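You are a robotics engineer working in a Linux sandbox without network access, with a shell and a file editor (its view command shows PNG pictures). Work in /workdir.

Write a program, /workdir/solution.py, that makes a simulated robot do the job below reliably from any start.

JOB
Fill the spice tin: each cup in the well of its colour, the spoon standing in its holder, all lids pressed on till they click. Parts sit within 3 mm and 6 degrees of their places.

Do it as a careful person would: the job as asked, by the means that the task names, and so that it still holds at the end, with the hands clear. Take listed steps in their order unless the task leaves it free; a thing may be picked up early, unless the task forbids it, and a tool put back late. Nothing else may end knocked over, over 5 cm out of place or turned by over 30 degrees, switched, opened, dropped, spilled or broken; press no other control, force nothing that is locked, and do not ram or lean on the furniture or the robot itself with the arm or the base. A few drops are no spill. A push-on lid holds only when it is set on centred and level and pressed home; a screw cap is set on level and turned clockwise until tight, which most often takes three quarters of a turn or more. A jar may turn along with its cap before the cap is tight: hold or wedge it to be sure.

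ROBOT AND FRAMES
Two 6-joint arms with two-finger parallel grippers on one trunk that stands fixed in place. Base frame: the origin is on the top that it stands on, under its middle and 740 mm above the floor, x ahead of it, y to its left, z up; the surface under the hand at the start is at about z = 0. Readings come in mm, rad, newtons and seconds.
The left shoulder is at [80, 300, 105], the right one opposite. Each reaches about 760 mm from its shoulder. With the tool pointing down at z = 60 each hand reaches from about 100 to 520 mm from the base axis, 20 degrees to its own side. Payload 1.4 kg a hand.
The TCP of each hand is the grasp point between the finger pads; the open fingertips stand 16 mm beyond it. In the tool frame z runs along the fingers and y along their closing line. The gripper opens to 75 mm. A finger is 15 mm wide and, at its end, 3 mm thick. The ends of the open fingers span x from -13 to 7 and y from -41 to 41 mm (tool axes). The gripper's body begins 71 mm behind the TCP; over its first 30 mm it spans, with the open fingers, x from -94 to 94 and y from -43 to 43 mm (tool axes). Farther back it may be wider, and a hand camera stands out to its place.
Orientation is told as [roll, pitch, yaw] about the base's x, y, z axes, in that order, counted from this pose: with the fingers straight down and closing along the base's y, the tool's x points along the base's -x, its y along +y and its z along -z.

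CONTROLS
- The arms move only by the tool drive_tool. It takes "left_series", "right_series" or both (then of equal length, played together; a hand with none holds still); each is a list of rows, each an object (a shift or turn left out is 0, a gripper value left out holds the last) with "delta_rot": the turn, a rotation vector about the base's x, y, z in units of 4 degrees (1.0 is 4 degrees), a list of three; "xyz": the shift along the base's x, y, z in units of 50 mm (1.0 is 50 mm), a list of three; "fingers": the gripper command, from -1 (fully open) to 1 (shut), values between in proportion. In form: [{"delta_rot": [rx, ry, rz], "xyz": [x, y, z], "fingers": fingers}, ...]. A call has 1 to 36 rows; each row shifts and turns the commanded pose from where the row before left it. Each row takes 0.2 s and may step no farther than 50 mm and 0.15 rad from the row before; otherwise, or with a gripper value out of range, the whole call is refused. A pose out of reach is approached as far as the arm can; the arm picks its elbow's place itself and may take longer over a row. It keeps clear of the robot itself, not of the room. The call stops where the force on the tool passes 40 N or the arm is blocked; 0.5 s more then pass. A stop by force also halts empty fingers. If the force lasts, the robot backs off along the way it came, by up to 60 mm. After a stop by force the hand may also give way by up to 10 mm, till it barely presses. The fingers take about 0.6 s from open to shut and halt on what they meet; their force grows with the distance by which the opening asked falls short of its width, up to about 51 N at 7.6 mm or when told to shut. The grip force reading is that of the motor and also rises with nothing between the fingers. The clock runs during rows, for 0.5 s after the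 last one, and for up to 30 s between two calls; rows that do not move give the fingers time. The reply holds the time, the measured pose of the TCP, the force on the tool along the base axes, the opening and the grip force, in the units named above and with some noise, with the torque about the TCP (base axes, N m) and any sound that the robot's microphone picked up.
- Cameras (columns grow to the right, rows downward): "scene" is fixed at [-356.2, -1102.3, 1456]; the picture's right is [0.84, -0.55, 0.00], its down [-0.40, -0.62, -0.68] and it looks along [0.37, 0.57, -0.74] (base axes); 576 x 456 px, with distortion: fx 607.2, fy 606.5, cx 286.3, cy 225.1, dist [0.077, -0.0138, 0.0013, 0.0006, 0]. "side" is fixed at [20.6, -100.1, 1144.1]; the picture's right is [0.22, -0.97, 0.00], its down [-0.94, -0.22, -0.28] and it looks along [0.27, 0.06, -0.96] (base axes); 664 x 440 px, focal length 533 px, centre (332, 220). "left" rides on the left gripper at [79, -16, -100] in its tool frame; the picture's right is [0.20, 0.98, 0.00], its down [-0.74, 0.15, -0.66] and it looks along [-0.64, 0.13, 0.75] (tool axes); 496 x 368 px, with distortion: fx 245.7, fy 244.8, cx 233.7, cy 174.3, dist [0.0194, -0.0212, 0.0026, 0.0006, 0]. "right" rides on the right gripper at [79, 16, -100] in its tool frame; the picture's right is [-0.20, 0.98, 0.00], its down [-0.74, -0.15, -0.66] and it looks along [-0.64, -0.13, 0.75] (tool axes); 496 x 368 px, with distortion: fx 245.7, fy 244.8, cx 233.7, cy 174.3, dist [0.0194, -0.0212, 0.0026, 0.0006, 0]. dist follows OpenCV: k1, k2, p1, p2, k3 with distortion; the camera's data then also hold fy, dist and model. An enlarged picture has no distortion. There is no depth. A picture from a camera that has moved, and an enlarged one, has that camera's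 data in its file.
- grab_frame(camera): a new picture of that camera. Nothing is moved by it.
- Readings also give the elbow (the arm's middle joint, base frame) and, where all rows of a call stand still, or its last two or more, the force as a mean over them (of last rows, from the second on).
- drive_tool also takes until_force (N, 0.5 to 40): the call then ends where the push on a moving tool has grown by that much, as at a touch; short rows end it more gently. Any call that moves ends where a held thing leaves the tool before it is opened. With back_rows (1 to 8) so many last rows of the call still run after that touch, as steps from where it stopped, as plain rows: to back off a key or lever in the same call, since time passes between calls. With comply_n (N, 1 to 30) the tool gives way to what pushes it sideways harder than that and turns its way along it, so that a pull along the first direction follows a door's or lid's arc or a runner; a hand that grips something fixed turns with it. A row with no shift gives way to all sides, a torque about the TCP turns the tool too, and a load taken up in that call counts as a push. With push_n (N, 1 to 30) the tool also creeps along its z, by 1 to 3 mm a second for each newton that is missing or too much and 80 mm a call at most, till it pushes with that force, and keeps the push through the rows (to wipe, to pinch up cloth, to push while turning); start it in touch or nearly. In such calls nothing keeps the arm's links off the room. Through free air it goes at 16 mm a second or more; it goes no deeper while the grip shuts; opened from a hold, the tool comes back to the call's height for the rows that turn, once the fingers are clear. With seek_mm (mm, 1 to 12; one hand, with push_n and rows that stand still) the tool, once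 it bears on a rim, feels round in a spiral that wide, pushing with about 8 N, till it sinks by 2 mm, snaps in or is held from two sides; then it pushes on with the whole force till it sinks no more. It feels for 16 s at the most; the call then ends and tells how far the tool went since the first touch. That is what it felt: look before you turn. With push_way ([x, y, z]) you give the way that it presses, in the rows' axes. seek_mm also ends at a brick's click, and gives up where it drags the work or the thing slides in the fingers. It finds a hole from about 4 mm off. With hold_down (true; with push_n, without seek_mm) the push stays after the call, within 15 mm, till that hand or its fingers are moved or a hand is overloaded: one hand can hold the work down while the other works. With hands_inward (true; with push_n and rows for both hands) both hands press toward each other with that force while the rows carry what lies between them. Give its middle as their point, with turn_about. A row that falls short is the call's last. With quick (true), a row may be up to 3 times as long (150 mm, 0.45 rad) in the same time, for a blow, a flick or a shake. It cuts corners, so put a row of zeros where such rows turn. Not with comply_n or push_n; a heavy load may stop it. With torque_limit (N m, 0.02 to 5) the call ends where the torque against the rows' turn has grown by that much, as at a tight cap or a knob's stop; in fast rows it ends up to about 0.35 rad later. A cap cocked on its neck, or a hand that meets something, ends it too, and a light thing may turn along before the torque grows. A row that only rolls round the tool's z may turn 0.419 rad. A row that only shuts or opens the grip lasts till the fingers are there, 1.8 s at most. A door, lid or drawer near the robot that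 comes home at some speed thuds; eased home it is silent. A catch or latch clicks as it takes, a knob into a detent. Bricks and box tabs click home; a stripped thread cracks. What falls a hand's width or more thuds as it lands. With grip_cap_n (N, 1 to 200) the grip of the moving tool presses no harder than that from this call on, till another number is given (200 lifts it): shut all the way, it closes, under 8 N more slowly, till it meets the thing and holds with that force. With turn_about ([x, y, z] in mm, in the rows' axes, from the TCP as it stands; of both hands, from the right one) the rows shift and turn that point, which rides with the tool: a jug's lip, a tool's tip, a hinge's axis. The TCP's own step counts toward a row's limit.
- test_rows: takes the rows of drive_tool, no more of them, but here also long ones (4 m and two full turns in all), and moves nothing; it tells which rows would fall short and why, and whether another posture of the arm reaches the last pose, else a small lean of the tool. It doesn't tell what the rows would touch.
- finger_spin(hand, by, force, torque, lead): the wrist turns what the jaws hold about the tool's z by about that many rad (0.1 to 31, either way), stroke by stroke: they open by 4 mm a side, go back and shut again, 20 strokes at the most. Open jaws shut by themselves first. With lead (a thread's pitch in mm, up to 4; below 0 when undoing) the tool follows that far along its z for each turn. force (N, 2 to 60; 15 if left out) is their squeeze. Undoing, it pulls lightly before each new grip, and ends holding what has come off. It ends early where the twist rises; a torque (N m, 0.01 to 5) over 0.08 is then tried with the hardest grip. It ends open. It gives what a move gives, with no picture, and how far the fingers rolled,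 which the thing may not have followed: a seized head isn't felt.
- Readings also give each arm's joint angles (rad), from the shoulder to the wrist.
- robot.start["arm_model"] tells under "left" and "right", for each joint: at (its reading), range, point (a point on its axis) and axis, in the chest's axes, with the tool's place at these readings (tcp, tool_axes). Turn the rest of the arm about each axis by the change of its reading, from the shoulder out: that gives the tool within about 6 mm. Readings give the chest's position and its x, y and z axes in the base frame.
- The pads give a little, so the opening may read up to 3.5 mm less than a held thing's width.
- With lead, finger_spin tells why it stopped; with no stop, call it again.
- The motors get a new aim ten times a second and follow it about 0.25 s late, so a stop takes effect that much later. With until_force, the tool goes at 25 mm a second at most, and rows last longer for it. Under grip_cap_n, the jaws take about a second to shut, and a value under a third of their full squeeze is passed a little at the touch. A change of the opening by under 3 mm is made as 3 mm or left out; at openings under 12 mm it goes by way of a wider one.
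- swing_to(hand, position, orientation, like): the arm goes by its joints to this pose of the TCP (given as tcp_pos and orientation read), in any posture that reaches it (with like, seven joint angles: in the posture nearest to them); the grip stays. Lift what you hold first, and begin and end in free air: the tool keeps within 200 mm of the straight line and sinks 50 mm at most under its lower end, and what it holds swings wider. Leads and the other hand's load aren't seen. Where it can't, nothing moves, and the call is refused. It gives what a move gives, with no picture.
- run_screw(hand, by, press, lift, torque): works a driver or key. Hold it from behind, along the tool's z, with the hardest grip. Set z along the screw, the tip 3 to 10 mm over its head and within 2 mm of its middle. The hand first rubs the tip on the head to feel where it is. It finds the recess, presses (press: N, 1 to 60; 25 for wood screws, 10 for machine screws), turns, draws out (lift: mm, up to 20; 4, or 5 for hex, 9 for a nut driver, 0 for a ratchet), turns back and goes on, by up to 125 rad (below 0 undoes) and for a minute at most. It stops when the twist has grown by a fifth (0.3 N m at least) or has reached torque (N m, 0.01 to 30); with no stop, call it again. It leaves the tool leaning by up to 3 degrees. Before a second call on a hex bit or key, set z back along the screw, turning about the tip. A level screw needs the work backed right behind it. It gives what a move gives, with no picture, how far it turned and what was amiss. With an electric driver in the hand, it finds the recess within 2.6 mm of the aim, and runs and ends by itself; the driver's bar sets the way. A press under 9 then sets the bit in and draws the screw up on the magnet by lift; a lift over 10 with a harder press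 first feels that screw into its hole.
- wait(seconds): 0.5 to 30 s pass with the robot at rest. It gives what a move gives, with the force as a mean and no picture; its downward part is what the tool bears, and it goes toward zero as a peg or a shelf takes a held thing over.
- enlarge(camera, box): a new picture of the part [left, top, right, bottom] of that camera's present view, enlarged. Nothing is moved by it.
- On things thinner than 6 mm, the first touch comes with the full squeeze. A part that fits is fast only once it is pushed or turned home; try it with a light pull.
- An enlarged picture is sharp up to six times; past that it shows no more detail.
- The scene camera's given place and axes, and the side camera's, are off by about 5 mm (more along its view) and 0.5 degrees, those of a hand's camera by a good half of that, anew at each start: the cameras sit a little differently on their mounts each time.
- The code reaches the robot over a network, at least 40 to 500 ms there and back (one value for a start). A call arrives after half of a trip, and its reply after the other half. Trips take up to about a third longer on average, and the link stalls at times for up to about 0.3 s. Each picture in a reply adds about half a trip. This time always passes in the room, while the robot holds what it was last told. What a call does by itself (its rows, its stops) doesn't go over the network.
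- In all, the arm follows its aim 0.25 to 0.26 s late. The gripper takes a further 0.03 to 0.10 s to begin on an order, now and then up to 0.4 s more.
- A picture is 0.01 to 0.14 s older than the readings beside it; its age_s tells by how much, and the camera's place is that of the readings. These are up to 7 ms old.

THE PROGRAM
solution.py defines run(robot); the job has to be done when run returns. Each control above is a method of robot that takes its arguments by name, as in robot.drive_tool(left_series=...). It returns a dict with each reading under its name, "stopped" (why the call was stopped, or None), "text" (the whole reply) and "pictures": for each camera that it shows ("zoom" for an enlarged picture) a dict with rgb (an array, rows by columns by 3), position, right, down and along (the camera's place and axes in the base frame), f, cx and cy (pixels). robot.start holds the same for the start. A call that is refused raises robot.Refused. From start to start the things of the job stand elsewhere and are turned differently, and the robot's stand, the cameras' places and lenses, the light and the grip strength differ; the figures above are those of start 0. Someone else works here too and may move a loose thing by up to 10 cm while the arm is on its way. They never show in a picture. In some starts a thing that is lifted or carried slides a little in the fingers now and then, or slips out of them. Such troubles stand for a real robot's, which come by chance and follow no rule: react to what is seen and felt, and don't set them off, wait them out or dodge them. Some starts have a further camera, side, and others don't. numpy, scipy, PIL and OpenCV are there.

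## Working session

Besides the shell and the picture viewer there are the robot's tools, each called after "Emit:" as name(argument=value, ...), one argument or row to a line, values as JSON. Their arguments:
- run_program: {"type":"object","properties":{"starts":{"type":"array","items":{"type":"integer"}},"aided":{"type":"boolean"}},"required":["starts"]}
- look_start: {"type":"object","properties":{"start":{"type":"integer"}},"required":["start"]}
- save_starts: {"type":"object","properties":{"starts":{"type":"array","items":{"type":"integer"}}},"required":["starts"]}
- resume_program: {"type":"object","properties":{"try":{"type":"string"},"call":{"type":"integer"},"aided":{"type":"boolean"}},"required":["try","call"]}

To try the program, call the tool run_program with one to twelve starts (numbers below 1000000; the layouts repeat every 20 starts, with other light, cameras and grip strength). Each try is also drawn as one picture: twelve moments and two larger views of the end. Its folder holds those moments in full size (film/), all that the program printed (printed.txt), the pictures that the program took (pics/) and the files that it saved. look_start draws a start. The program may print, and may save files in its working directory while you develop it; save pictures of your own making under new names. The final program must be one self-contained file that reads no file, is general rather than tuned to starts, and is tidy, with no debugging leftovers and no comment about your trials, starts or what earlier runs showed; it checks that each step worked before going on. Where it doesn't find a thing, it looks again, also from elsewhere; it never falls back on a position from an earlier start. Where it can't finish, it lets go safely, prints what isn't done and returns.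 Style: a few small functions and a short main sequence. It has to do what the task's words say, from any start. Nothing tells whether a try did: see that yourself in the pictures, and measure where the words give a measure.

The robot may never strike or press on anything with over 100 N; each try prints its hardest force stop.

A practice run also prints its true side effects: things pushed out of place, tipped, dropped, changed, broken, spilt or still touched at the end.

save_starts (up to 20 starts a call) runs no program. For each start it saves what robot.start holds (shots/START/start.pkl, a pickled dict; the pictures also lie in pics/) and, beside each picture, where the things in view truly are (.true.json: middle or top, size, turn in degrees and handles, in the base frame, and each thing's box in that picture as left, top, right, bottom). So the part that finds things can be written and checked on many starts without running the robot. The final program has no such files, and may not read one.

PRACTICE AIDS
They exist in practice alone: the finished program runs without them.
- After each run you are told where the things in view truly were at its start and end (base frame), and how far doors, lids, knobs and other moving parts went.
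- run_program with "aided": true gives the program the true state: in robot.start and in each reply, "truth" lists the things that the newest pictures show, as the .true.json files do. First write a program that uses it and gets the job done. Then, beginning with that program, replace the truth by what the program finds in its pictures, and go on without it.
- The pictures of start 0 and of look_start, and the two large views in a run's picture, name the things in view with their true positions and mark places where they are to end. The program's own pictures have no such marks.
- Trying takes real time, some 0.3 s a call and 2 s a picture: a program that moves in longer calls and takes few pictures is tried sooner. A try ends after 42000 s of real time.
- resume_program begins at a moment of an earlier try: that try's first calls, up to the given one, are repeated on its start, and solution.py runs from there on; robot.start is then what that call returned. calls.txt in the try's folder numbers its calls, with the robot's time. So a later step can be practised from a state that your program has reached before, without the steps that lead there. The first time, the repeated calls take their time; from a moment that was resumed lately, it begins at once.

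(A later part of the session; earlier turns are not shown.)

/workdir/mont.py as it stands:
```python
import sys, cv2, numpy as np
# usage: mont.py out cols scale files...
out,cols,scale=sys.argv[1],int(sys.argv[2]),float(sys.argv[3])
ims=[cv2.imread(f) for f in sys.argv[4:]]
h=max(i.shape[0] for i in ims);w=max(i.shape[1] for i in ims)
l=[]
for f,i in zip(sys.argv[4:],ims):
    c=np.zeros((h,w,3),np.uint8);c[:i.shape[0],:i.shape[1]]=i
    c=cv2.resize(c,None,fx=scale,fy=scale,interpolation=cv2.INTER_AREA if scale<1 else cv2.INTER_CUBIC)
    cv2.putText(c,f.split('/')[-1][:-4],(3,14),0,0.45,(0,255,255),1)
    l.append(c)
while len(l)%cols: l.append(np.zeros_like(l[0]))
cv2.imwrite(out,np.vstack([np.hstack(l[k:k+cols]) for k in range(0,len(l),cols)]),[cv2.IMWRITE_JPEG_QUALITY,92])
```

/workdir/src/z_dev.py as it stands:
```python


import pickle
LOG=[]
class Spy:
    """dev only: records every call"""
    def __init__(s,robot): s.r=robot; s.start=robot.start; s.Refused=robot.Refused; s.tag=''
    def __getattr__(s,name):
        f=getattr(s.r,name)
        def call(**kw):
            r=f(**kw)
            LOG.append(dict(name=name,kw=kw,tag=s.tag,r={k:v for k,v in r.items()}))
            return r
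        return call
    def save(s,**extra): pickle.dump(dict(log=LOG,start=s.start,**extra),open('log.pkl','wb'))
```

Emit:
run_program(
  starts=[0,1,2,4,5,6,7,9,10,13,17,19],
)

```text
start 0: the program ran to its end; ended at 48 s after 26 calls; force stops 0; side effects: none; picture: runs/008_start0/film.png
truly, at the start (base frame, mm): round spice tin middle [377.0, -86.0, 25.0], turned -84.0 degrees; little brass spoon middle [447.0, 369.0, 30.0], turned -90.0 degrees; mustard cup middle [237.0, 94.0, 25.0], turned -90.0 degrees; masoor cup middle [237.0, 186.0, 25.0], turned -90.0 degrees; turmeric cup middle [238.0, 278.0, 25.0], turned -90.0 degrees; fennel cup middle [239.0, 370.0, 25.0], turned -90.0 degrees; cumin cup middle [341.0, 94.0, 25.0], turned -90.0 degrees; chilli cup middle [341.0, 186.0, 25.0], turned -90.0 degrees; urad cup middle [342.0, 278.0, 25.0], turned -90.0 degrees; clear cup lid middle [343.0, 370.0, 16.0], turned -90.0 degrees; clear cup lid middle [445.0, 93.0, 16.0], turned -90.0 degrees; clear cup lid middle [445.0, 185.0, 16.0], turned -90.0 degrees; clear cup lid middle [446.0, 277.0, 16.0], turned -90.0 degrees; clear cup lid middle [221.0, -308.0, 16.0], turned -84.0 degrees; clear cup lid middle [324.0, -297.0, 16.0], turned -84.0 degrees; clear cup lid middle [427.0, -285.0, 16.0], turned -84.0 degrees
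truly, at the end (base frame, mm): round spice tin middle [377.0, -86.0, 25.0], turned -84.0 degrees; mustard cup middle [237.0, 94.0, 25.0], turned -90.0 degrees; masoor cup middle [237.0, 186.0, 25.0], turned -90.0 degrees; turmeric cup middle [238.0, 278.0, 25.0], turned -90.0 degrees; fennel cup middle [239.0, 370.0, 25.0], turned -90.0 degrees; cumin cup middle [341.0, 94.0, 25.0], turned -90.0 degrees; chilli cup middle [341.0, 186.0, 25.0], turned -90.0 degrees; urad cup middle [342.0, 278.0, 25.0], turned -90.0 degrees; clear cup lid middle [343.0, 370.0, 16.0], turned -90.0 degrees; clear cup lid middle [445.0, 93.0, 16.0], turned -90.0 degrees; clear cup lid middle [445.0, 185.0, 16.0], turned -90.0 degrees; clear cup lid middle [446.0, 277.0, 16.0], turned -90.0 degrees; clear cup lid middle [221.0, -308.0, 16.0], turned -84.0 degrees; clear cup lid middle [324.0, -297.0, 16.0], turned -84.0 degrees; clear cup lid middle [427.0, -285.0, 16.0], turned -84.0 degrees; big window lid middle [341.0, -471.0, 30.0], turned -84.0 degrees

start 1: the program ran to its end; ended at 42 s after 26 calls; force stops 0; side effects: none; picture: runs/008_start1/film.png
truly, at the start (base frame, mm): round spice tin middle [345.0, -199.0, 25.0], turned -89.0 degrees; little brass spoon middle [412.0, 263.0, 30.0], turned -89.0 degrees; mustard cup middle [207.0, -16.0, 25.0], turned -89.0 degrees; masoor cup middle [206.0, 76.0, 25.0], turned -89.0 degrees; turmeric cup middle [205.0, 168.0, 25.0], turned -89.0 degrees; fennel cup middle [203.0, 260.0, 25.0], turned -89.0 degrees; cumin cup middle [311.0, -14.0, 25.0], turned -89.0 degrees; chilli cup middle [310.0, 78.0, 25.0], turned -89.0 degrees; urad cup middle [309.0, 170.0, 25.0], turned -89.0 degrees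; clear cup lid middle [307.0, 262.0, 16.0], turned -89.0 degrees; clear cup lid middle [415.0, -13.0, 16.0], turned -89.0 degrees; clear cup lid middle [414.0, 79.0, 16.0], turned -89.0 degrees; clear cup lid middle [413.0, 171.0, 16.0], turned -89.0 degrees; clear cup lid middle [197.0, -387.0, 16.0], turned -92.0 degrees; clear cup lid middle [301.0, -391.0, 16.0], turned -92.0 degrees; clear cup lid middle [405.0, -394.0, 16.0], turned -92.0 degrees
truly, at the end (base frame, mm): round spice tin middle [345.0, -199.0, 25.0], turned -89.0 degrees; little brass spoon middle [412.0, 263.0, 30.0], turned -89.0 degrees; mustard cup middle [207.0, -16.0, 25.0], turned -89.0 degrees; masoor cup middle [206.0, 76.0, 25.0], turned -89.0 degrees; turmeric cup middle [205.0, 168.0, 25.0], turned -89.0 degrees; fennel cup middle [203.0, 260.0, 25.0], turned -89.0 degrees; cumin cup middle [311.0, -14.0, 25.0], turned -89.0 degrees; chilli cup middle [310.0, 78.0, 25.0], turned -89.0 degrees; urad cup middle [309.0, 170.0, 25.0], turned -89.0 degrees; clear cup lid middle [307.0, 262.0, 16.0], turned -89.0 degrees; clear cup lid middle [415.0, -13.0, 16.0], turned -89.0 degrees; clear cup lid middle [414.0, 79.0, 16.0], turned -89.0 degrees; clear cup lid middle [413.0, 171.0, 16.0], turned -89.0 degrees; clear cup lid middle [197.0, -387.0, 16.0], turned -92.0 degrees; clear cup lid middle [301.0, -391.0, 16.0], turned -92.0 degrees; clear cup lid middle [405.0, -394.0, 16.0], turned -92.0 degrees

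start 2: the program ran to its end; ended at 41 s after 26 calls; force stops 0; side effects: none; picture: runs/008_start2/film.png
truly, at the start (base frame, mm): round spice tin middle [393.0, -106.0, 25.0], turned -80.0 degrees; little brass spoon middle [450.0, 373.0, 30.0], turned -88.0 degrees; mustard cup middle [252.0, 90.0, 25.0], turned -88.0 degrees; masoor cup middle [248.0, 182.0, 25.0], turned -88.0 degrees; turmeric cup middle [245.0, 274.0, 25.0], turned -88.0 degrees; fennel cup middle [241.0, 366.0, 25.0], turned -88.0 degrees; cumin cup middle [356.0, 94.0, 25.0], turned -88.0 degrees; chilli cup middle [352.0, 186.0, 25.0], turned -88.0 degrees; urad cup middle [349.0, 278.0, 25.0], turned -88.0 degrees; clear cup lid middle [345.0, 369.0, 16.0], turned -88.0 degrees; clear cup lid middle [460.0, 98.0, 16.0], turned -88.0 degrees; clear cup lid middle [456.0, 189.0, 16.0], turned -88.0 degrees; clear cup lid middle [453.0, 281.0, 16.0], turned -88.0 degrees; clear cup lid middle [247.0, -294.0, 16.0], turned -92.0 degrees; clear cup lid middle [351.0, -297.0, 16.0], turned -92.0 degrees; clear cup lid middle [455.0, -300.0, 16.0], turned -92.0 degrees
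truly, at the end (base frame, mm): round spice tin middle [393.0, -106.0, 25.0], turned -80.0 degrees; little brass spoon middle [450.0, 373.0, 30.0], turned -88.0 degrees; mustard cup middle [252.0, 90.0, 25.0], turned -88.0 degrees; masoor cup middle [248.0, 182.0, 25.0], turned -88.0 degrees; turmeric cup middle [245.0, 274.0, 25.0], turned -88.0 degrees; fennel cup middle [241.0, 366.0, 25.0], turned -88.0 degrees; cumin cup middle [356.0, 94.0, 25.0], turned -88.0 degrees; chilli cup middle [352.0, 186.0, 25.0], turned -88.0 degrees; urad cup middle [349.0, 278.0, 25.0], turned -88.0 degrees; clear cup lid middle [345.0, 369.0, 16.0], turned -88.0 degrees; clear cup lid middle [460.0, 98.0, 16.0], turned -88.0 degrees; clear cup lid middle [456.0, 189.0, 16.0], turned -88.0 degrees; clear cup lid middle [453.0, 281.0, 16.0], turned -88.0 degrees; clear cup lid middle [247.0, -294.0, 16.0], turned -92.0 degrees; clear cup lid middle [351.0, -297.0, 16.0], turned -92.0 degrees; clear cup lid middle [455.0, -300.0, 16.0], turned -92.0 degrees

start 4: the program ran to its end; ended at 42 s after 26 calls; force stops 0; side effects: none; picture: runs/008_start4/film.png
truly, at the start (base frame, mm): round spice tin middle [361.0, -272.0, 25.0], turned -89.0 degrees; little brass spoon middle [447.0, 208.0, 30.0], turned -88.0 degrees; mustard cup middle [250.0, -76.0, 25.0], turned -88.0 degrees; masoor cup middle [246.0, 16.0, 25.0], turned -88.0 degrees; turmeric cup middle [242.0, 108.0, 25.0], turned -88.0 degrees; fennel cup middle [239.0, 200.0, 25.0], turned -88.0 degrees; cumin cup middle [354.0, -72.0, 25.0], turned -88.0 degrees; chilli cup middle [350.0, 20.0, 25.0], turned -88.0 degrees; urad cup middle [346.0, 112.0, 25.0], turned -88.0 degrees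; clear cup lid middle [343.0, 204.0, 16.0], turned -88.0 degrees; clear cup lid middle [458.0, -68.0, 16.0], turned -88.0 degrees; clear cup lid middle [454.0, 24.0, 16.0], turned -88.0 degrees; clear cup lid middle [450.0, 116.0, 16.0], turned -88.0 degrees; clear cup lid middle [240.0, -447.0, 16.0], turned -89.0 degrees; clear cup lid middle [344.0, -445.0, 16.0], turned -89.0 degrees; clear cup lid middle [448.0, -442.0, 16.0], turned -89.0 degrees
truly, at the end (base frame, mm): round spice tin middle [361.0, -272.0, 25.0], turned -89.0 degrees; mustard cup middle [250.0, -76.0, 25.0], turned -88.0 degrees; masoor cup middle [246.0, 16.0, 25.0], turned -88.0 degrees; turmeric cup middle [242.0, 108.0, 25.0], turned -88.0 degrees; fennel cup middle [239.0, 200.0, 25.0], turned -88.0 degrees; cumin cup middle [354.0, -72.0, 25.0], turned -88.0 degrees; chilli cup middle [350.0, 20.0, 25.0], turned -88.0 degrees; urad cup middle [346.0, 112.0, 25.0], turned -88.0 degrees; clear cup lid middle [343.0, 204.0, 16.0], turned -88.0 degrees; clear cup lid middle [458.0, -68.0, 16.0], turned -88.0 degrees; clear cup lid middle [454.0, 24.0, 16.0], turned -88.0 degrees; clear cup lid middle [450.0, 116.0, 16.0], turned -88.0 degrees; clear cup lid middle [240.0, -447.0, 16.0], turned -89.0 degrees; clear cup lid middle [344.0, -445.0, 16.0], turned -89.0 degrees; clear cup lid middle [448.0, -442.0, 16.0], turned -89.0 degrees; big window lid middle [346.0, -620.0, 30.0], turned -89.0 degrees

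start 5: the program ran to its end; ended at 53 s after 26 calls; force stops 0; side effects: none; picture: runs/008_start5/film.png
truly, at the start (base frame, mm): round spice tin middle [378.0, -204.0, 25.0], turned -92.0 degrees; little brass spoon middle [468.0, 253.0, 30.0], turned -90.0 degrees; mustard cup middle [260.0, -23.0, 25.0], turned -90.0 degrees; masoor cup middle [260.0, 69.0, 25.0], turned -90.0 degrees; turmeric cup middle [260.0, 161.0, 25.0], turned -90.0 degrees; fennel cup middle [260.0, 253.0, 25.0], turned -90.0 degrees; cumin cup middle [364.0, -23.0, 25.0], turned -90.0 degrees; chilli cup middle [364.0, 69.0, 25.0], turned -90.0 degrees; urad cup middle [364.0, 161.0, 25.0], turned -90.0 degrees; clear cup lid middle [364.0, 253.0, 16.0], turned -90.0 degrees; clear cup lid middle [468.0, -23.0, 16.0], turned -90.0 degrees; clear cup lid middle [468.0, 69.0, 16.0], turned -90.0 degrees; clear cup lid middle [468.0, 161.0, 16.0], turned -90.0 degrees; clear cup lid middle [244.0, -387.0, 16.0], turned -87.0 degrees; clear cup lid middle [347.0, -382.0, 16.0], turned -87.0 degrees; clear cup lid middle [451.0, -377.0, 16.0], turned -87.0 degrees
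truly, at the end (base frame, mm): round spice tin middle [378.0, -204.0, 25.0], turned -92.0 degrees; little brass spoon middle [468.0, 253.0, 30.0], turned -90.0 degrees; mustard cup middle [260.0, -23.0, 25.0], turned -90.0 degrees; masoor cup middle [260.0, 69.0, 25.0], turned -90.0 degrees; turmeric cup middle [260.0, 161.0, 25.0], turned -90.0 degrees; fennel cup middle [260.0, 253.0, 25.0], turned -90.0 degrees; cumin cup middle [364.0, -23.0, 25.0], turned -90.0 degrees; chilli cup middle [364.0, 69.0, 25.0], turned -90.0 degrees; urad cup middle [364.0, 161.0, 25.0], turned -90.0 degrees; clear cup lid middle [364.0, 253.0, 16.0], turned -90.0 degrees; clear cup lid middle [468.0, -23.0, 16.0], turned -90.0 degrees; clear cup lid middle [468.0, 69.0, 16.0], turned -90.0 degrees; clear cup lid middle [468.0, 161.0, 16.0], turned -90.0 degrees; clear cup lid middle [244.0, -387.0, 16.0], turned -87.0 degrees; clear cup lid middle [347.0, -382.0, 16.0], turned -87.0 degrees; clear cup lid middle [451.0, -377.0, 16.0], turned -87.0 degrees

start 6: the program ran to its end; ended at 45 s after 26 calls; force stops 0; side effects: none; picture: runs/008_start6/film.png
truly, at the start (base frame, mm): round spice tin middle [384.0, -300.0, 25.0], turned -88.0 degrees; little brass spoon middle [439.0, 176.0, 30.0], turned -87.0 degrees; mustard cup middle [245.0, -111.0, 25.0], turned -87.0 degrees; masoor cup middle [240.0, -19.0, 25.0], turned -87.0 degrees; turmeric cup middle [236.0, 73.0, 25.0], turned -87.0 degrees; fennel cup middle [231.0, 165.0, 25.0], turned -87.0 degrees; cumin cup middle [349.0, -105.0, 25.0], turned -87.0 degrees; chilli cup middle [344.0, -14.0, 25.0], turned -87.0 degrees; urad cup middle [339.0, 78.0, 25.0], turned -87.0 degrees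; clear cup lid middle [335.0, 170.0, 16.0], turned -87.0 degrees; clear cup lid middle [453.0, -100.0, 16.0], turned -87.0 degrees; clear cup lid middle [448.0, -8.0, 16.0], turned -87.0 degrees; clear cup lid middle [443.0, 84.0, 16.0], turned -87.0 degrees; clear cup lid middle [243.0, -489.0, 16.0], turned -90.0 degrees; clear cup lid middle [347.0, -488.0, 16.0], turned -90.0 degrees; clear cup lid middle [451.0, -488.0, 16.0], turned -90.0 degrees
truly, at the end (base frame, mm): round spice tin middle [384.0, -300.0, 25.0], turned -88.0 degrees; little brass spoon middle [439.0, 176.0, 30.0], turned -87.0 degrees; mustard cup middle [245.0, -111.0, 25.0], turned -87.0 degrees; masoor cup middle [240.0, -19.0, 25.0], turned -87.0 degrees; turmeric cup middle [236.0, 73.0, 25.0], turned -87.0 degrees; fennel cup middle [231.0, 165.0, 25.0], turned -87.0 degrees; cumin cup middle [349.0, -105.0, 25.0], turned -87.0 degrees; chilli cup middle [344.0, -14.0, 25.0], turned -87.0 degrees; urad cup middle [339.0, 78.0, 25.0], turned -87.0 degrees; clear cup lid middle [335.0, 170.0, 16.0], turned -87.0 degrees; clear cup lid middle [453.0, -100.0, 16.0], turned -87.0 degrees; clear cup lid middle [448.0, -8.0, 16.0], turned -87.0 degrees; clear cup lid middle [443.0, 84.0, 16.0], turned -87.0 degrees; clear cup lid middle [243.0, -489.0, 16.0], turned -90.0 degrees; clear cup lid middle [347.0, -488.0, 16.0], turned -90.0 degrees; clear cup lid middle [451.0, -488.0, 16.0], turned -90.0 degrees

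start 7: the program ran to its end; ended at 43 s after 26 calls; force stops 0; side effects: none; picture: runs/008_start7/film.png
truly, at the start (base frame, mm): round spice tin middle [332.0, -100.0, 25.0], turned -90.0 degrees; little brass spoon middle [408.0, 353.0, 30.0], turned -94.0 degrees; mustard cup middle [182.0, 93.0, 25.0], turned -94.0 degrees; masoor cup middle [188.0, 184.0, 25.0], turned -94.0 degrees; turmeric cup middle [194.0, 276.0, 25.0], turned -94.0 degrees; fennel cup middle [201.0, 368.0, 25.0], turned -94.0 degrees; cumin cup middle [285.0, 85.0, 25.0], turned -94.0 degrees; chilli cup middle [292.0, 177.0, 25.0], turned -94.0 degrees; urad cup middle [298.0, 269.0, 25.0], turned -94.0 degrees; clear cup lid middle [304.0, 361.0, 16.0], turned -94.0 degrees; clear cup lid middle [389.0, 78.0, 16.0], turned -94.0 degrees; clear cup lid middle [395.0, 170.0, 16.0], turned -94.0 degrees; clear cup lid middle [402.0, 262.0, 16.0], turned -94.0 degrees; clear cup lid middle [206.0, -277.0, 16.0], turned -94.0 degrees; clear cup lid middle [310.0, -285.0, 16.0], turned -94.0 degrees; clear cup lid middle [414.0, -293.0, 16.0], turned -94.0 degrees
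truly, at the end (base frame, mm): round spice tin middle [332.0, -100.0, 25.0], turned -90.0 degrees; mustard cup middle [182.0, 93.0, 25.0], turned -94.0 degrees; masoor cup middle [188.0, 184.0, 25.0], turned -94.0 degrees; turmeric cup middle [194.0, 276.0, 25.0], turned -94.0 degrees; fennel cup middle [201.0, 368.0, 25.0], turned -94.0 degrees; cumin cup middle [285.0, 85.0, 25.0], turned -94.0 degrees; chilli cup middle [292.0, 177.0, 25.0], turned -94.0 degrees; urad cup middle [298.0, 269.0, 25.0], turned -94.0 degrees; clear cup lid middle [304.0, 361.0, 16.0], turned -94.0 degrees; clear cup lid middle [389.0, 78.0, 16.0], turned -94.0 degrees; clear cup lid middle [395.0, 170.0, 16.0], turned -94.0 degrees; clear cup lid middle [402.0, 262.0, 16.0], turned -94.0 degrees; clear cup lid middle [206.0, -277.0, 16.0], turned -94.0 degrees; clear cup lid middle [310.0, -285.0, 16.0], turned -94.0 degrees; clear cup lid middle [414.0, -293.0, 16.0], turned -94.0 degrees; big window lid middle [295.0, -459.0, 30.0], turned -94.0 degrees

start 9: the program ran to its end; ended at 47 s after 26 calls; force stops 0; side effects: none; picture: runs/008_start9/film.png
truly, at the start (base frame, mm): round spice tin middle [404.0, -248.0, 25.0], turned -88.0 degrees; little brass spoon middle [464.0, 210.0, 30.0], turned -92.0 degrees; mustard cup middle [243.0, -56.0, 25.0], turned -92.0 degrees; masoor cup middle [247.0, 36.0, 25.0], turned -92.0 degrees; turmeric cup middle [251.0, 127.0, 25.0], turned -92.0 degrees; fennel cup middle [255.0, 219.0, 25.0], turned -92.0 degrees; cumin cup middle [347.0, -61.0, 25.0], turned -92.0 degrees; chilli cup middle [351.0, 31.0, 25.0], turned -92.0 degrees; urad cup middle [355.0, 123.0, 25.0], turned -92.0 degrees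; clear cup lid middle [359.0, 215.0, 16.0], turned -92.0 degrees; clear cup lid middle [451.0, -65.0, 16.0], turned -92.0 degrees; clear cup lid middle [455.0, 27.0, 16.0], turned -92.0 degrees; clear cup lid middle [459.0, 118.0, 16.0], turned -92.0 degrees; clear cup lid middle [260.0, -425.0, 16.0], turned -90.0 degrees; clear cup lid middle [364.0, -425.0, 16.0], turned -90.0 degrees; clear cup lid middle [468.0, -425.0, 16.0], turned -90.0 degrees
truly, at the end (base frame, mm): round spice tin middle [404.0, -248.0, 25.0], turned -88.0 degrees; little brass spoon middle [464.0, 210.0, 30.0], turned -92.0 degrees; mustard cup middle [243.0, -56.0, 25.0], turned -92.0 degrees; masoor cup middle [247.0, 36.0, 25.0], turned -92.0 degrees; turmeric cup middle [251.0, 127.0, 25.0], turned -92.0 degrees; fennel cup middle [255.0, 219.0, 25.0], turned -92.0 degrees; cumin cup middle [347.0, -61.0, 25.0], turned -92.0 degrees; chilli cup middle [351.0, 31.0, 25.0], turned -92.0 degrees; urad cup middle [355.0, 123.0, 25.0], turned -92.0 degrees; clear cup lid middle [359.0, 215.0, 16.0], turned -92.0 degrees; clear cup lid middle [451.0, -65.0, 16.0], turned -92.0 degrees; clear cup lid middle [455.0, 27.0, 16.0], turned -92.0 degrees; clear cup lid middle [459.0, 118.0, 16.0], turned -92.0 degrees; clear cup lid middle [260.0, -425.0, 16.0], turned -90.0 degrees; clear cup lid middle [364.0, -425.0, 16.0], turned -90.0 degrees; clear cup lid middle [468.0, -425.0, 16.0], turned -90.0 degrees

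start 10: the program ran to its end; ended at 44 s after 26 calls; force stops 0; side effects: none; picture: runs/008_start10/film.png
truly, at the start (base frame, mm): round spice tin middle [312.0, -303.0, 25.0], turned -87.0 degrees; little brass spoon middle [418.0, 153.0, 30.0], turned -90.0 degrees; mustard cup middle [210.0, -123.0, 25.0], turned -90.0 degrees; masoor cup middle [210.0, -31.0, 25.0], turned -90.0 degrees; turmeric cup middle [210.0, 61.0, 25.0], turned -90.0 degrees; fennel cup middle [210.0, 153.0, 25.0], turned -90.0 degrees; cumin cup middle [314.0, -123.0, 25.0], turned -90.0 degrees; chilli cup middle [314.0, -31.0, 25.0], turned -90.0 degrees; urad cup middle [314.0, 61.0, 25.0], turned -90.0 degrees; clear cup lid middle [314.0, 153.0, 16.0], turned -90.0 degrees; clear cup lid middle [418.0, -123.0, 16.0], turned -90.0 degrees; clear cup lid middle [418.0, -31.0, 16.0], turned -90.0 degrees; clear cup lid middle [418.0, 61.0, 16.0], turned -90.0 degrees; clear cup lid middle [210.0, -475.0, 16.0], turned -90.0 degrees; clear cup lid middle [314.0, -475.0, 16.0], turned -90.0 degrees; clear cup lid middle [418.0, -475.0, 16.0], turned -90.0 degrees
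truly, at the end (base frame, mm): round spice tin middle [312.0, -303.0, 25.0], turned -87.0 degrees; little brass spoon middle [418.0, 153.0, 30.0], turned -90.0 degrees; mustard cup middle [210.0, -123.0, 25.0], turned -90.0 degrees; masoor cup middle [210.0, -31.0, 25.0], turned -90.0 degrees; turmeric cup middle [210.0, 61.0, 25.0], turned -90.0 degrees; fennel cup middle [210.0, 153.0, 25.0], turned -90.0 degrees; cumin cup middle [314.0, -123.0, 25.0], turned -90.0 degrees; chilli cup middle [314.0, -31.0, 25.0], turned -90.0 degrees; urad cup middle [314.0, 61.0, 25.0], turned -90.0 degrees; clear cup lid middle [314.0, 153.0, 16.0], turned -90.0 degrees; clear cup lid middle [418.0, -123.0, 16.0], turned -90.0 degrees; clear cup lid middle [418.0, -31.0, 16.0], turned -90.0 degrees; clear cup lid middle [418.0, 61.0, 16.0], turned -90.0 degrees; clear cup lid middle [210.0, -475.0, 16.0], turned -90.0 degrees; clear cup lid middle [314.0, -475.0, 16.0], turned -90.0 degrees; clear cup lid middle [418.0, -475.0, 16.0], turned -90.0 degrees

start 13: the program ran to its end; ended at 40 s after 26 calls; force stops 0; side effects: none; picture: runs/008_start13/film.png
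truly, at the start (base frame, mm): round spice tin middle [359.0, -201.0, 25.0], turned -79.0 degrees; little brass spoon middle [456.0, 272.0, 30.0], turned -90.0 degrees; mustard cup middle [245.0, -3.0, 25.0], turned -90.0 degrees; masoor cup middle [246.0, 89.0, 25.0], turned -90.0 degrees; turmeric cup middle [247.0, 181.0, 25.0], turned -90.0 degrees; fennel cup middle [248.0, 273.0, 25.0], turned -90.0 degrees; cumin cup middle [349.0, -4.0, 25.0], turned -90.0 degrees; chilli cup middle [350.0, 88.0, 25.0], turned -90.0 degrees; urad cup middle [351.0, 180.0, 25.0], turned -90.0 degrees; clear cup lid middle [352.0, 272.0, 16.0], turned -90.0 degrees; clear cup lid middle [454.0, 88.0, 16.0], turned -90.0 degrees; clear cup lid middle [455.0, 180.0, 16.0], turned -90.0 degrees; clear cup lid middle [241.0, -400.0, 16.0], turned -87.0 degrees; clear cup lid middle [345.0, -395.0, 16.0], turned -87.0 degrees; clear cup lid middle [449.0, -389.0, 16.0], turned -87.0 degrees; big window lid middle [352.0, -569.0, 30.0], turned -87.0 degrees
truly, at the end (base frame, mm): round spice tin middle [359.0, -201.0, 25.0], turned -79.0 degrees; little brass spoon middle [456.0, 272.0, 30.0], turned -90.0 degrees; mustard cup middle [245.0, -3.0, 25.0], turned -90.0 degrees; masoor cup middle [246.0, 89.0, 25.0], turned -90.0 degrees; turmeric cup middle [247.0, 181.0, 25.0], turned -90.0 degrees; fennel cup middle [248.0, 273.0, 25.0], turned -90.0 degrees; cumin cup middle [349.0, -4.0, 25.0], turned -90.0 degrees; chilli cup middle [350.0, 88.0, 25.0], turned -90.0 degrees; urad cup middle [351.0, 180.0, 25.0], turned -90.0 degrees; clear cup lid middle [352.0, 272.0, 16.0], turned -90.0 degrees; clear cup lid middle [453.0, -4.0, 16.0], turned -90.0 degrees; clear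 cup lid middle [454.0, 88.0, 16.0], turned -90.0 degrees; clear cup lid middle [455.0, 180.0, 16.0], turned -90.0 degrees; clear cup lid middle [241.0, -400.0, 16.0], turned -87.0 degrees; clear cup lid middle [345.0, -395.0, 16.0], turned -87.0 degrees; clear cup lid middle [449.0, -389.0, 16.0], turned -87.0 degrees

start 17: the program ran to its end; ended at 40 s after 26 calls; force stops 0; side effects: none; picture: runs/008_start17/film.png
truly, at the start (base frame, mm): round spice tin middle [407.0, -197.0, 25.0], turned -90.0 degrees; little brass spoon middle [468.0, 253.0, 30.0], turned -90.0 degrees; mustard cup middle [260.0, -23.0, 25.0], turned -90.0 degrees; masoor cup middle [260.0, 69.0, 25.0], turned -90.0 degrees; turmeric cup middle [260.0, 161.0, 25.0], turned -90.0 degrees; fennel cup middle [260.0, 253.0, 25.0], turned -90.0 degrees; cumin cup middle [364.0, -23.0, 25.0], turned -90.0 degrees; chilli cup middle [364.0, 69.0, 25.0], turned -90.0 degrees; urad cup middle [364.0, 161.0, 25.0], turned -90.0 degrees; clear cup lid middle [364.0, 253.0, 16.0], turned -90.0 degrees; clear cup lid middle [468.0, -23.0, 16.0], turned -90.0 degrees; clear cup lid middle [468.0, 69.0, 16.0], turned -90.0 degrees; clear cup lid middle [468.0, 161.0, 16.0], turned -90.0 degrees; clear cup lid middle [239.0, -387.0, 16.0], turned -87.0 degrees; clear cup lid middle [343.0, -383.0, 16.0], turned -87.0 degrees; clear cup lid middle [447.0, -378.0, 16.0], turned -87.0 degrees
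truly, at the end (base frame, mm): round spice tin middle [407.0, -197.0, 25.0], turned -90.0 degrees; mustard cup middle [260.0, -23.0, 25.0], turned -90.0 degrees; masoor cup middle [260.0, 69.0, 25.0], turned -90.0 degrees; turmeric cup middle [260.0, 161.0, 25.0], turned -90.0 degrees; fennel cup middle [260.0, 253.0, 25.0], turned -90.0 degrees; cumin cup middle [364.0, -23.0, 25.0], turned -90.0 degrees; chilli cup middle [364.0, 69.0, 25.0], turned -90.0 degrees; urad cup middle [364.0, 161.0, 25.0], turned -90.0 degrees; clear cup lid middle [364.0, 253.0, 16.0], turned -90.0 degrees; clear cup lid middle [468.0, -23.0, 16.0], turned -90.0 degrees; clear cup lid middle [468.0, 69.0, 16.0], turned -90.0 degrees; clear cup lid middle [468.0, 161.0, 16.0], turned -90.0 degrees; clear cup lid middle [239.0, -387.0, 16.0], turned -87.0 degrees; clear cup lid middle [343.0, -383.0, 16.0], turned -87.0 degrees; clear cup lid middle [447.0, -378.0, 16.0], turned -87.0 degrees; big window lid middle [349.0, -557.0, 30.0], turned -87.0 degrees

start 19: the program ran to its end; ended at 47 s after 26 calls; force stops 0; side effects: none; picture: runs/008_start19/film.png
truly, at the start (base frame, mm): round spice tin middle [310.0, -105.0, 25.0], turned -85.0 degrees; little brass spoon middle [398.0, 365.0, 30.0], turned -91.0 degrees; mustard cup middle [184.0, 94.0, 25.0], turned -91.0 degrees; masoor cup middle [186.0, 186.0, 25.0], turned -91.0 degrees; turmeric cup middle [188.0, 278.0, 25.0], turned -91.0 degrees; fennel cup middle [190.0, 370.0, 25.0], turned -91.0 degrees; cumin cup middle [288.0, 92.0, 25.0], turned -91.0 degrees; chilli cup middle [290.0, 184.0, 25.0], turned -91.0 degrees; urad cup middle [292.0, 275.0, 25.0], turned -91.0 degrees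; clear cup lid middle [294.0, 367.0, 16.0], turned -91.0 degrees; clear cup lid middle [392.0, 89.0, 16.0], turned -91.0 degrees; clear cup lid middle [394.0, 181.0, 16.0], turned -91.0 degrees; clear cup lid middle [396.0, 273.0, 16.0], turned -91.0 degrees; clear cup lid middle [198.0, -298.0, 16.0], turned -88.0 degrees; clear cup lid middle [302.0, -294.0, 16.0], turned -88.0 degrees; clear cup lid middle [406.0, -291.0, 16.0], turned -88.0 degrees
truly, at the end (base frame, mm): round spice tin middle [310.0, -105.0, 25.0], turned -85.0 degrees; little brass spoon middle [398.0, 365.0, 30.0], turned -91.0 degrees; mustard cup middle [184.0, 94.0, 25.0], turned -91.0 degrees; masoor cup middle [186.0, 186.0, 25.0], turned -91.0 degrees; turmeric cup middle [188.0, 278.0, 25.0], turned -91.0 degrees; fennel cup middle [190.0, 370.0, 25.0], turned -91.0 degrees; cumin cup middle [288.0, 92.0, 25.0], turned -91.0 degrees; chilli cup middle [290.0, 184.0, 25.0], turned -91.0 degrees; urad cup middle [292.0, 275.0, 25.0], turned -91.0 degrees; clear cup lid middle [294.0, 367.0, 16.0], turned -91.0 degrees; clear cup lid middle [392.0, 89.0, 16.0], turned -91.0 degrees; clear cup lid middle [394.0, 181.0, 16.0], turned -91.0 degrees; clear cup lid middle [396.0, 273.0, 16.0], turned -91.0 degrees; clear cup lid middle [198.0, -298.0, 16.0], turned -88.0 degrees; clear cup lid middle [302.0, -294.0, 16.0], turned -88.0 degrees; clear cup lid middle [406.0, -291.0, 16.0], turned -88.0 degrees
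```

```bash
cd /workdir
python3 mont.py pics/m.jpg 4 0.9 $(ls runs/008_start7/pics/*.png | tail -n +5)
```

```text
(no output)
```

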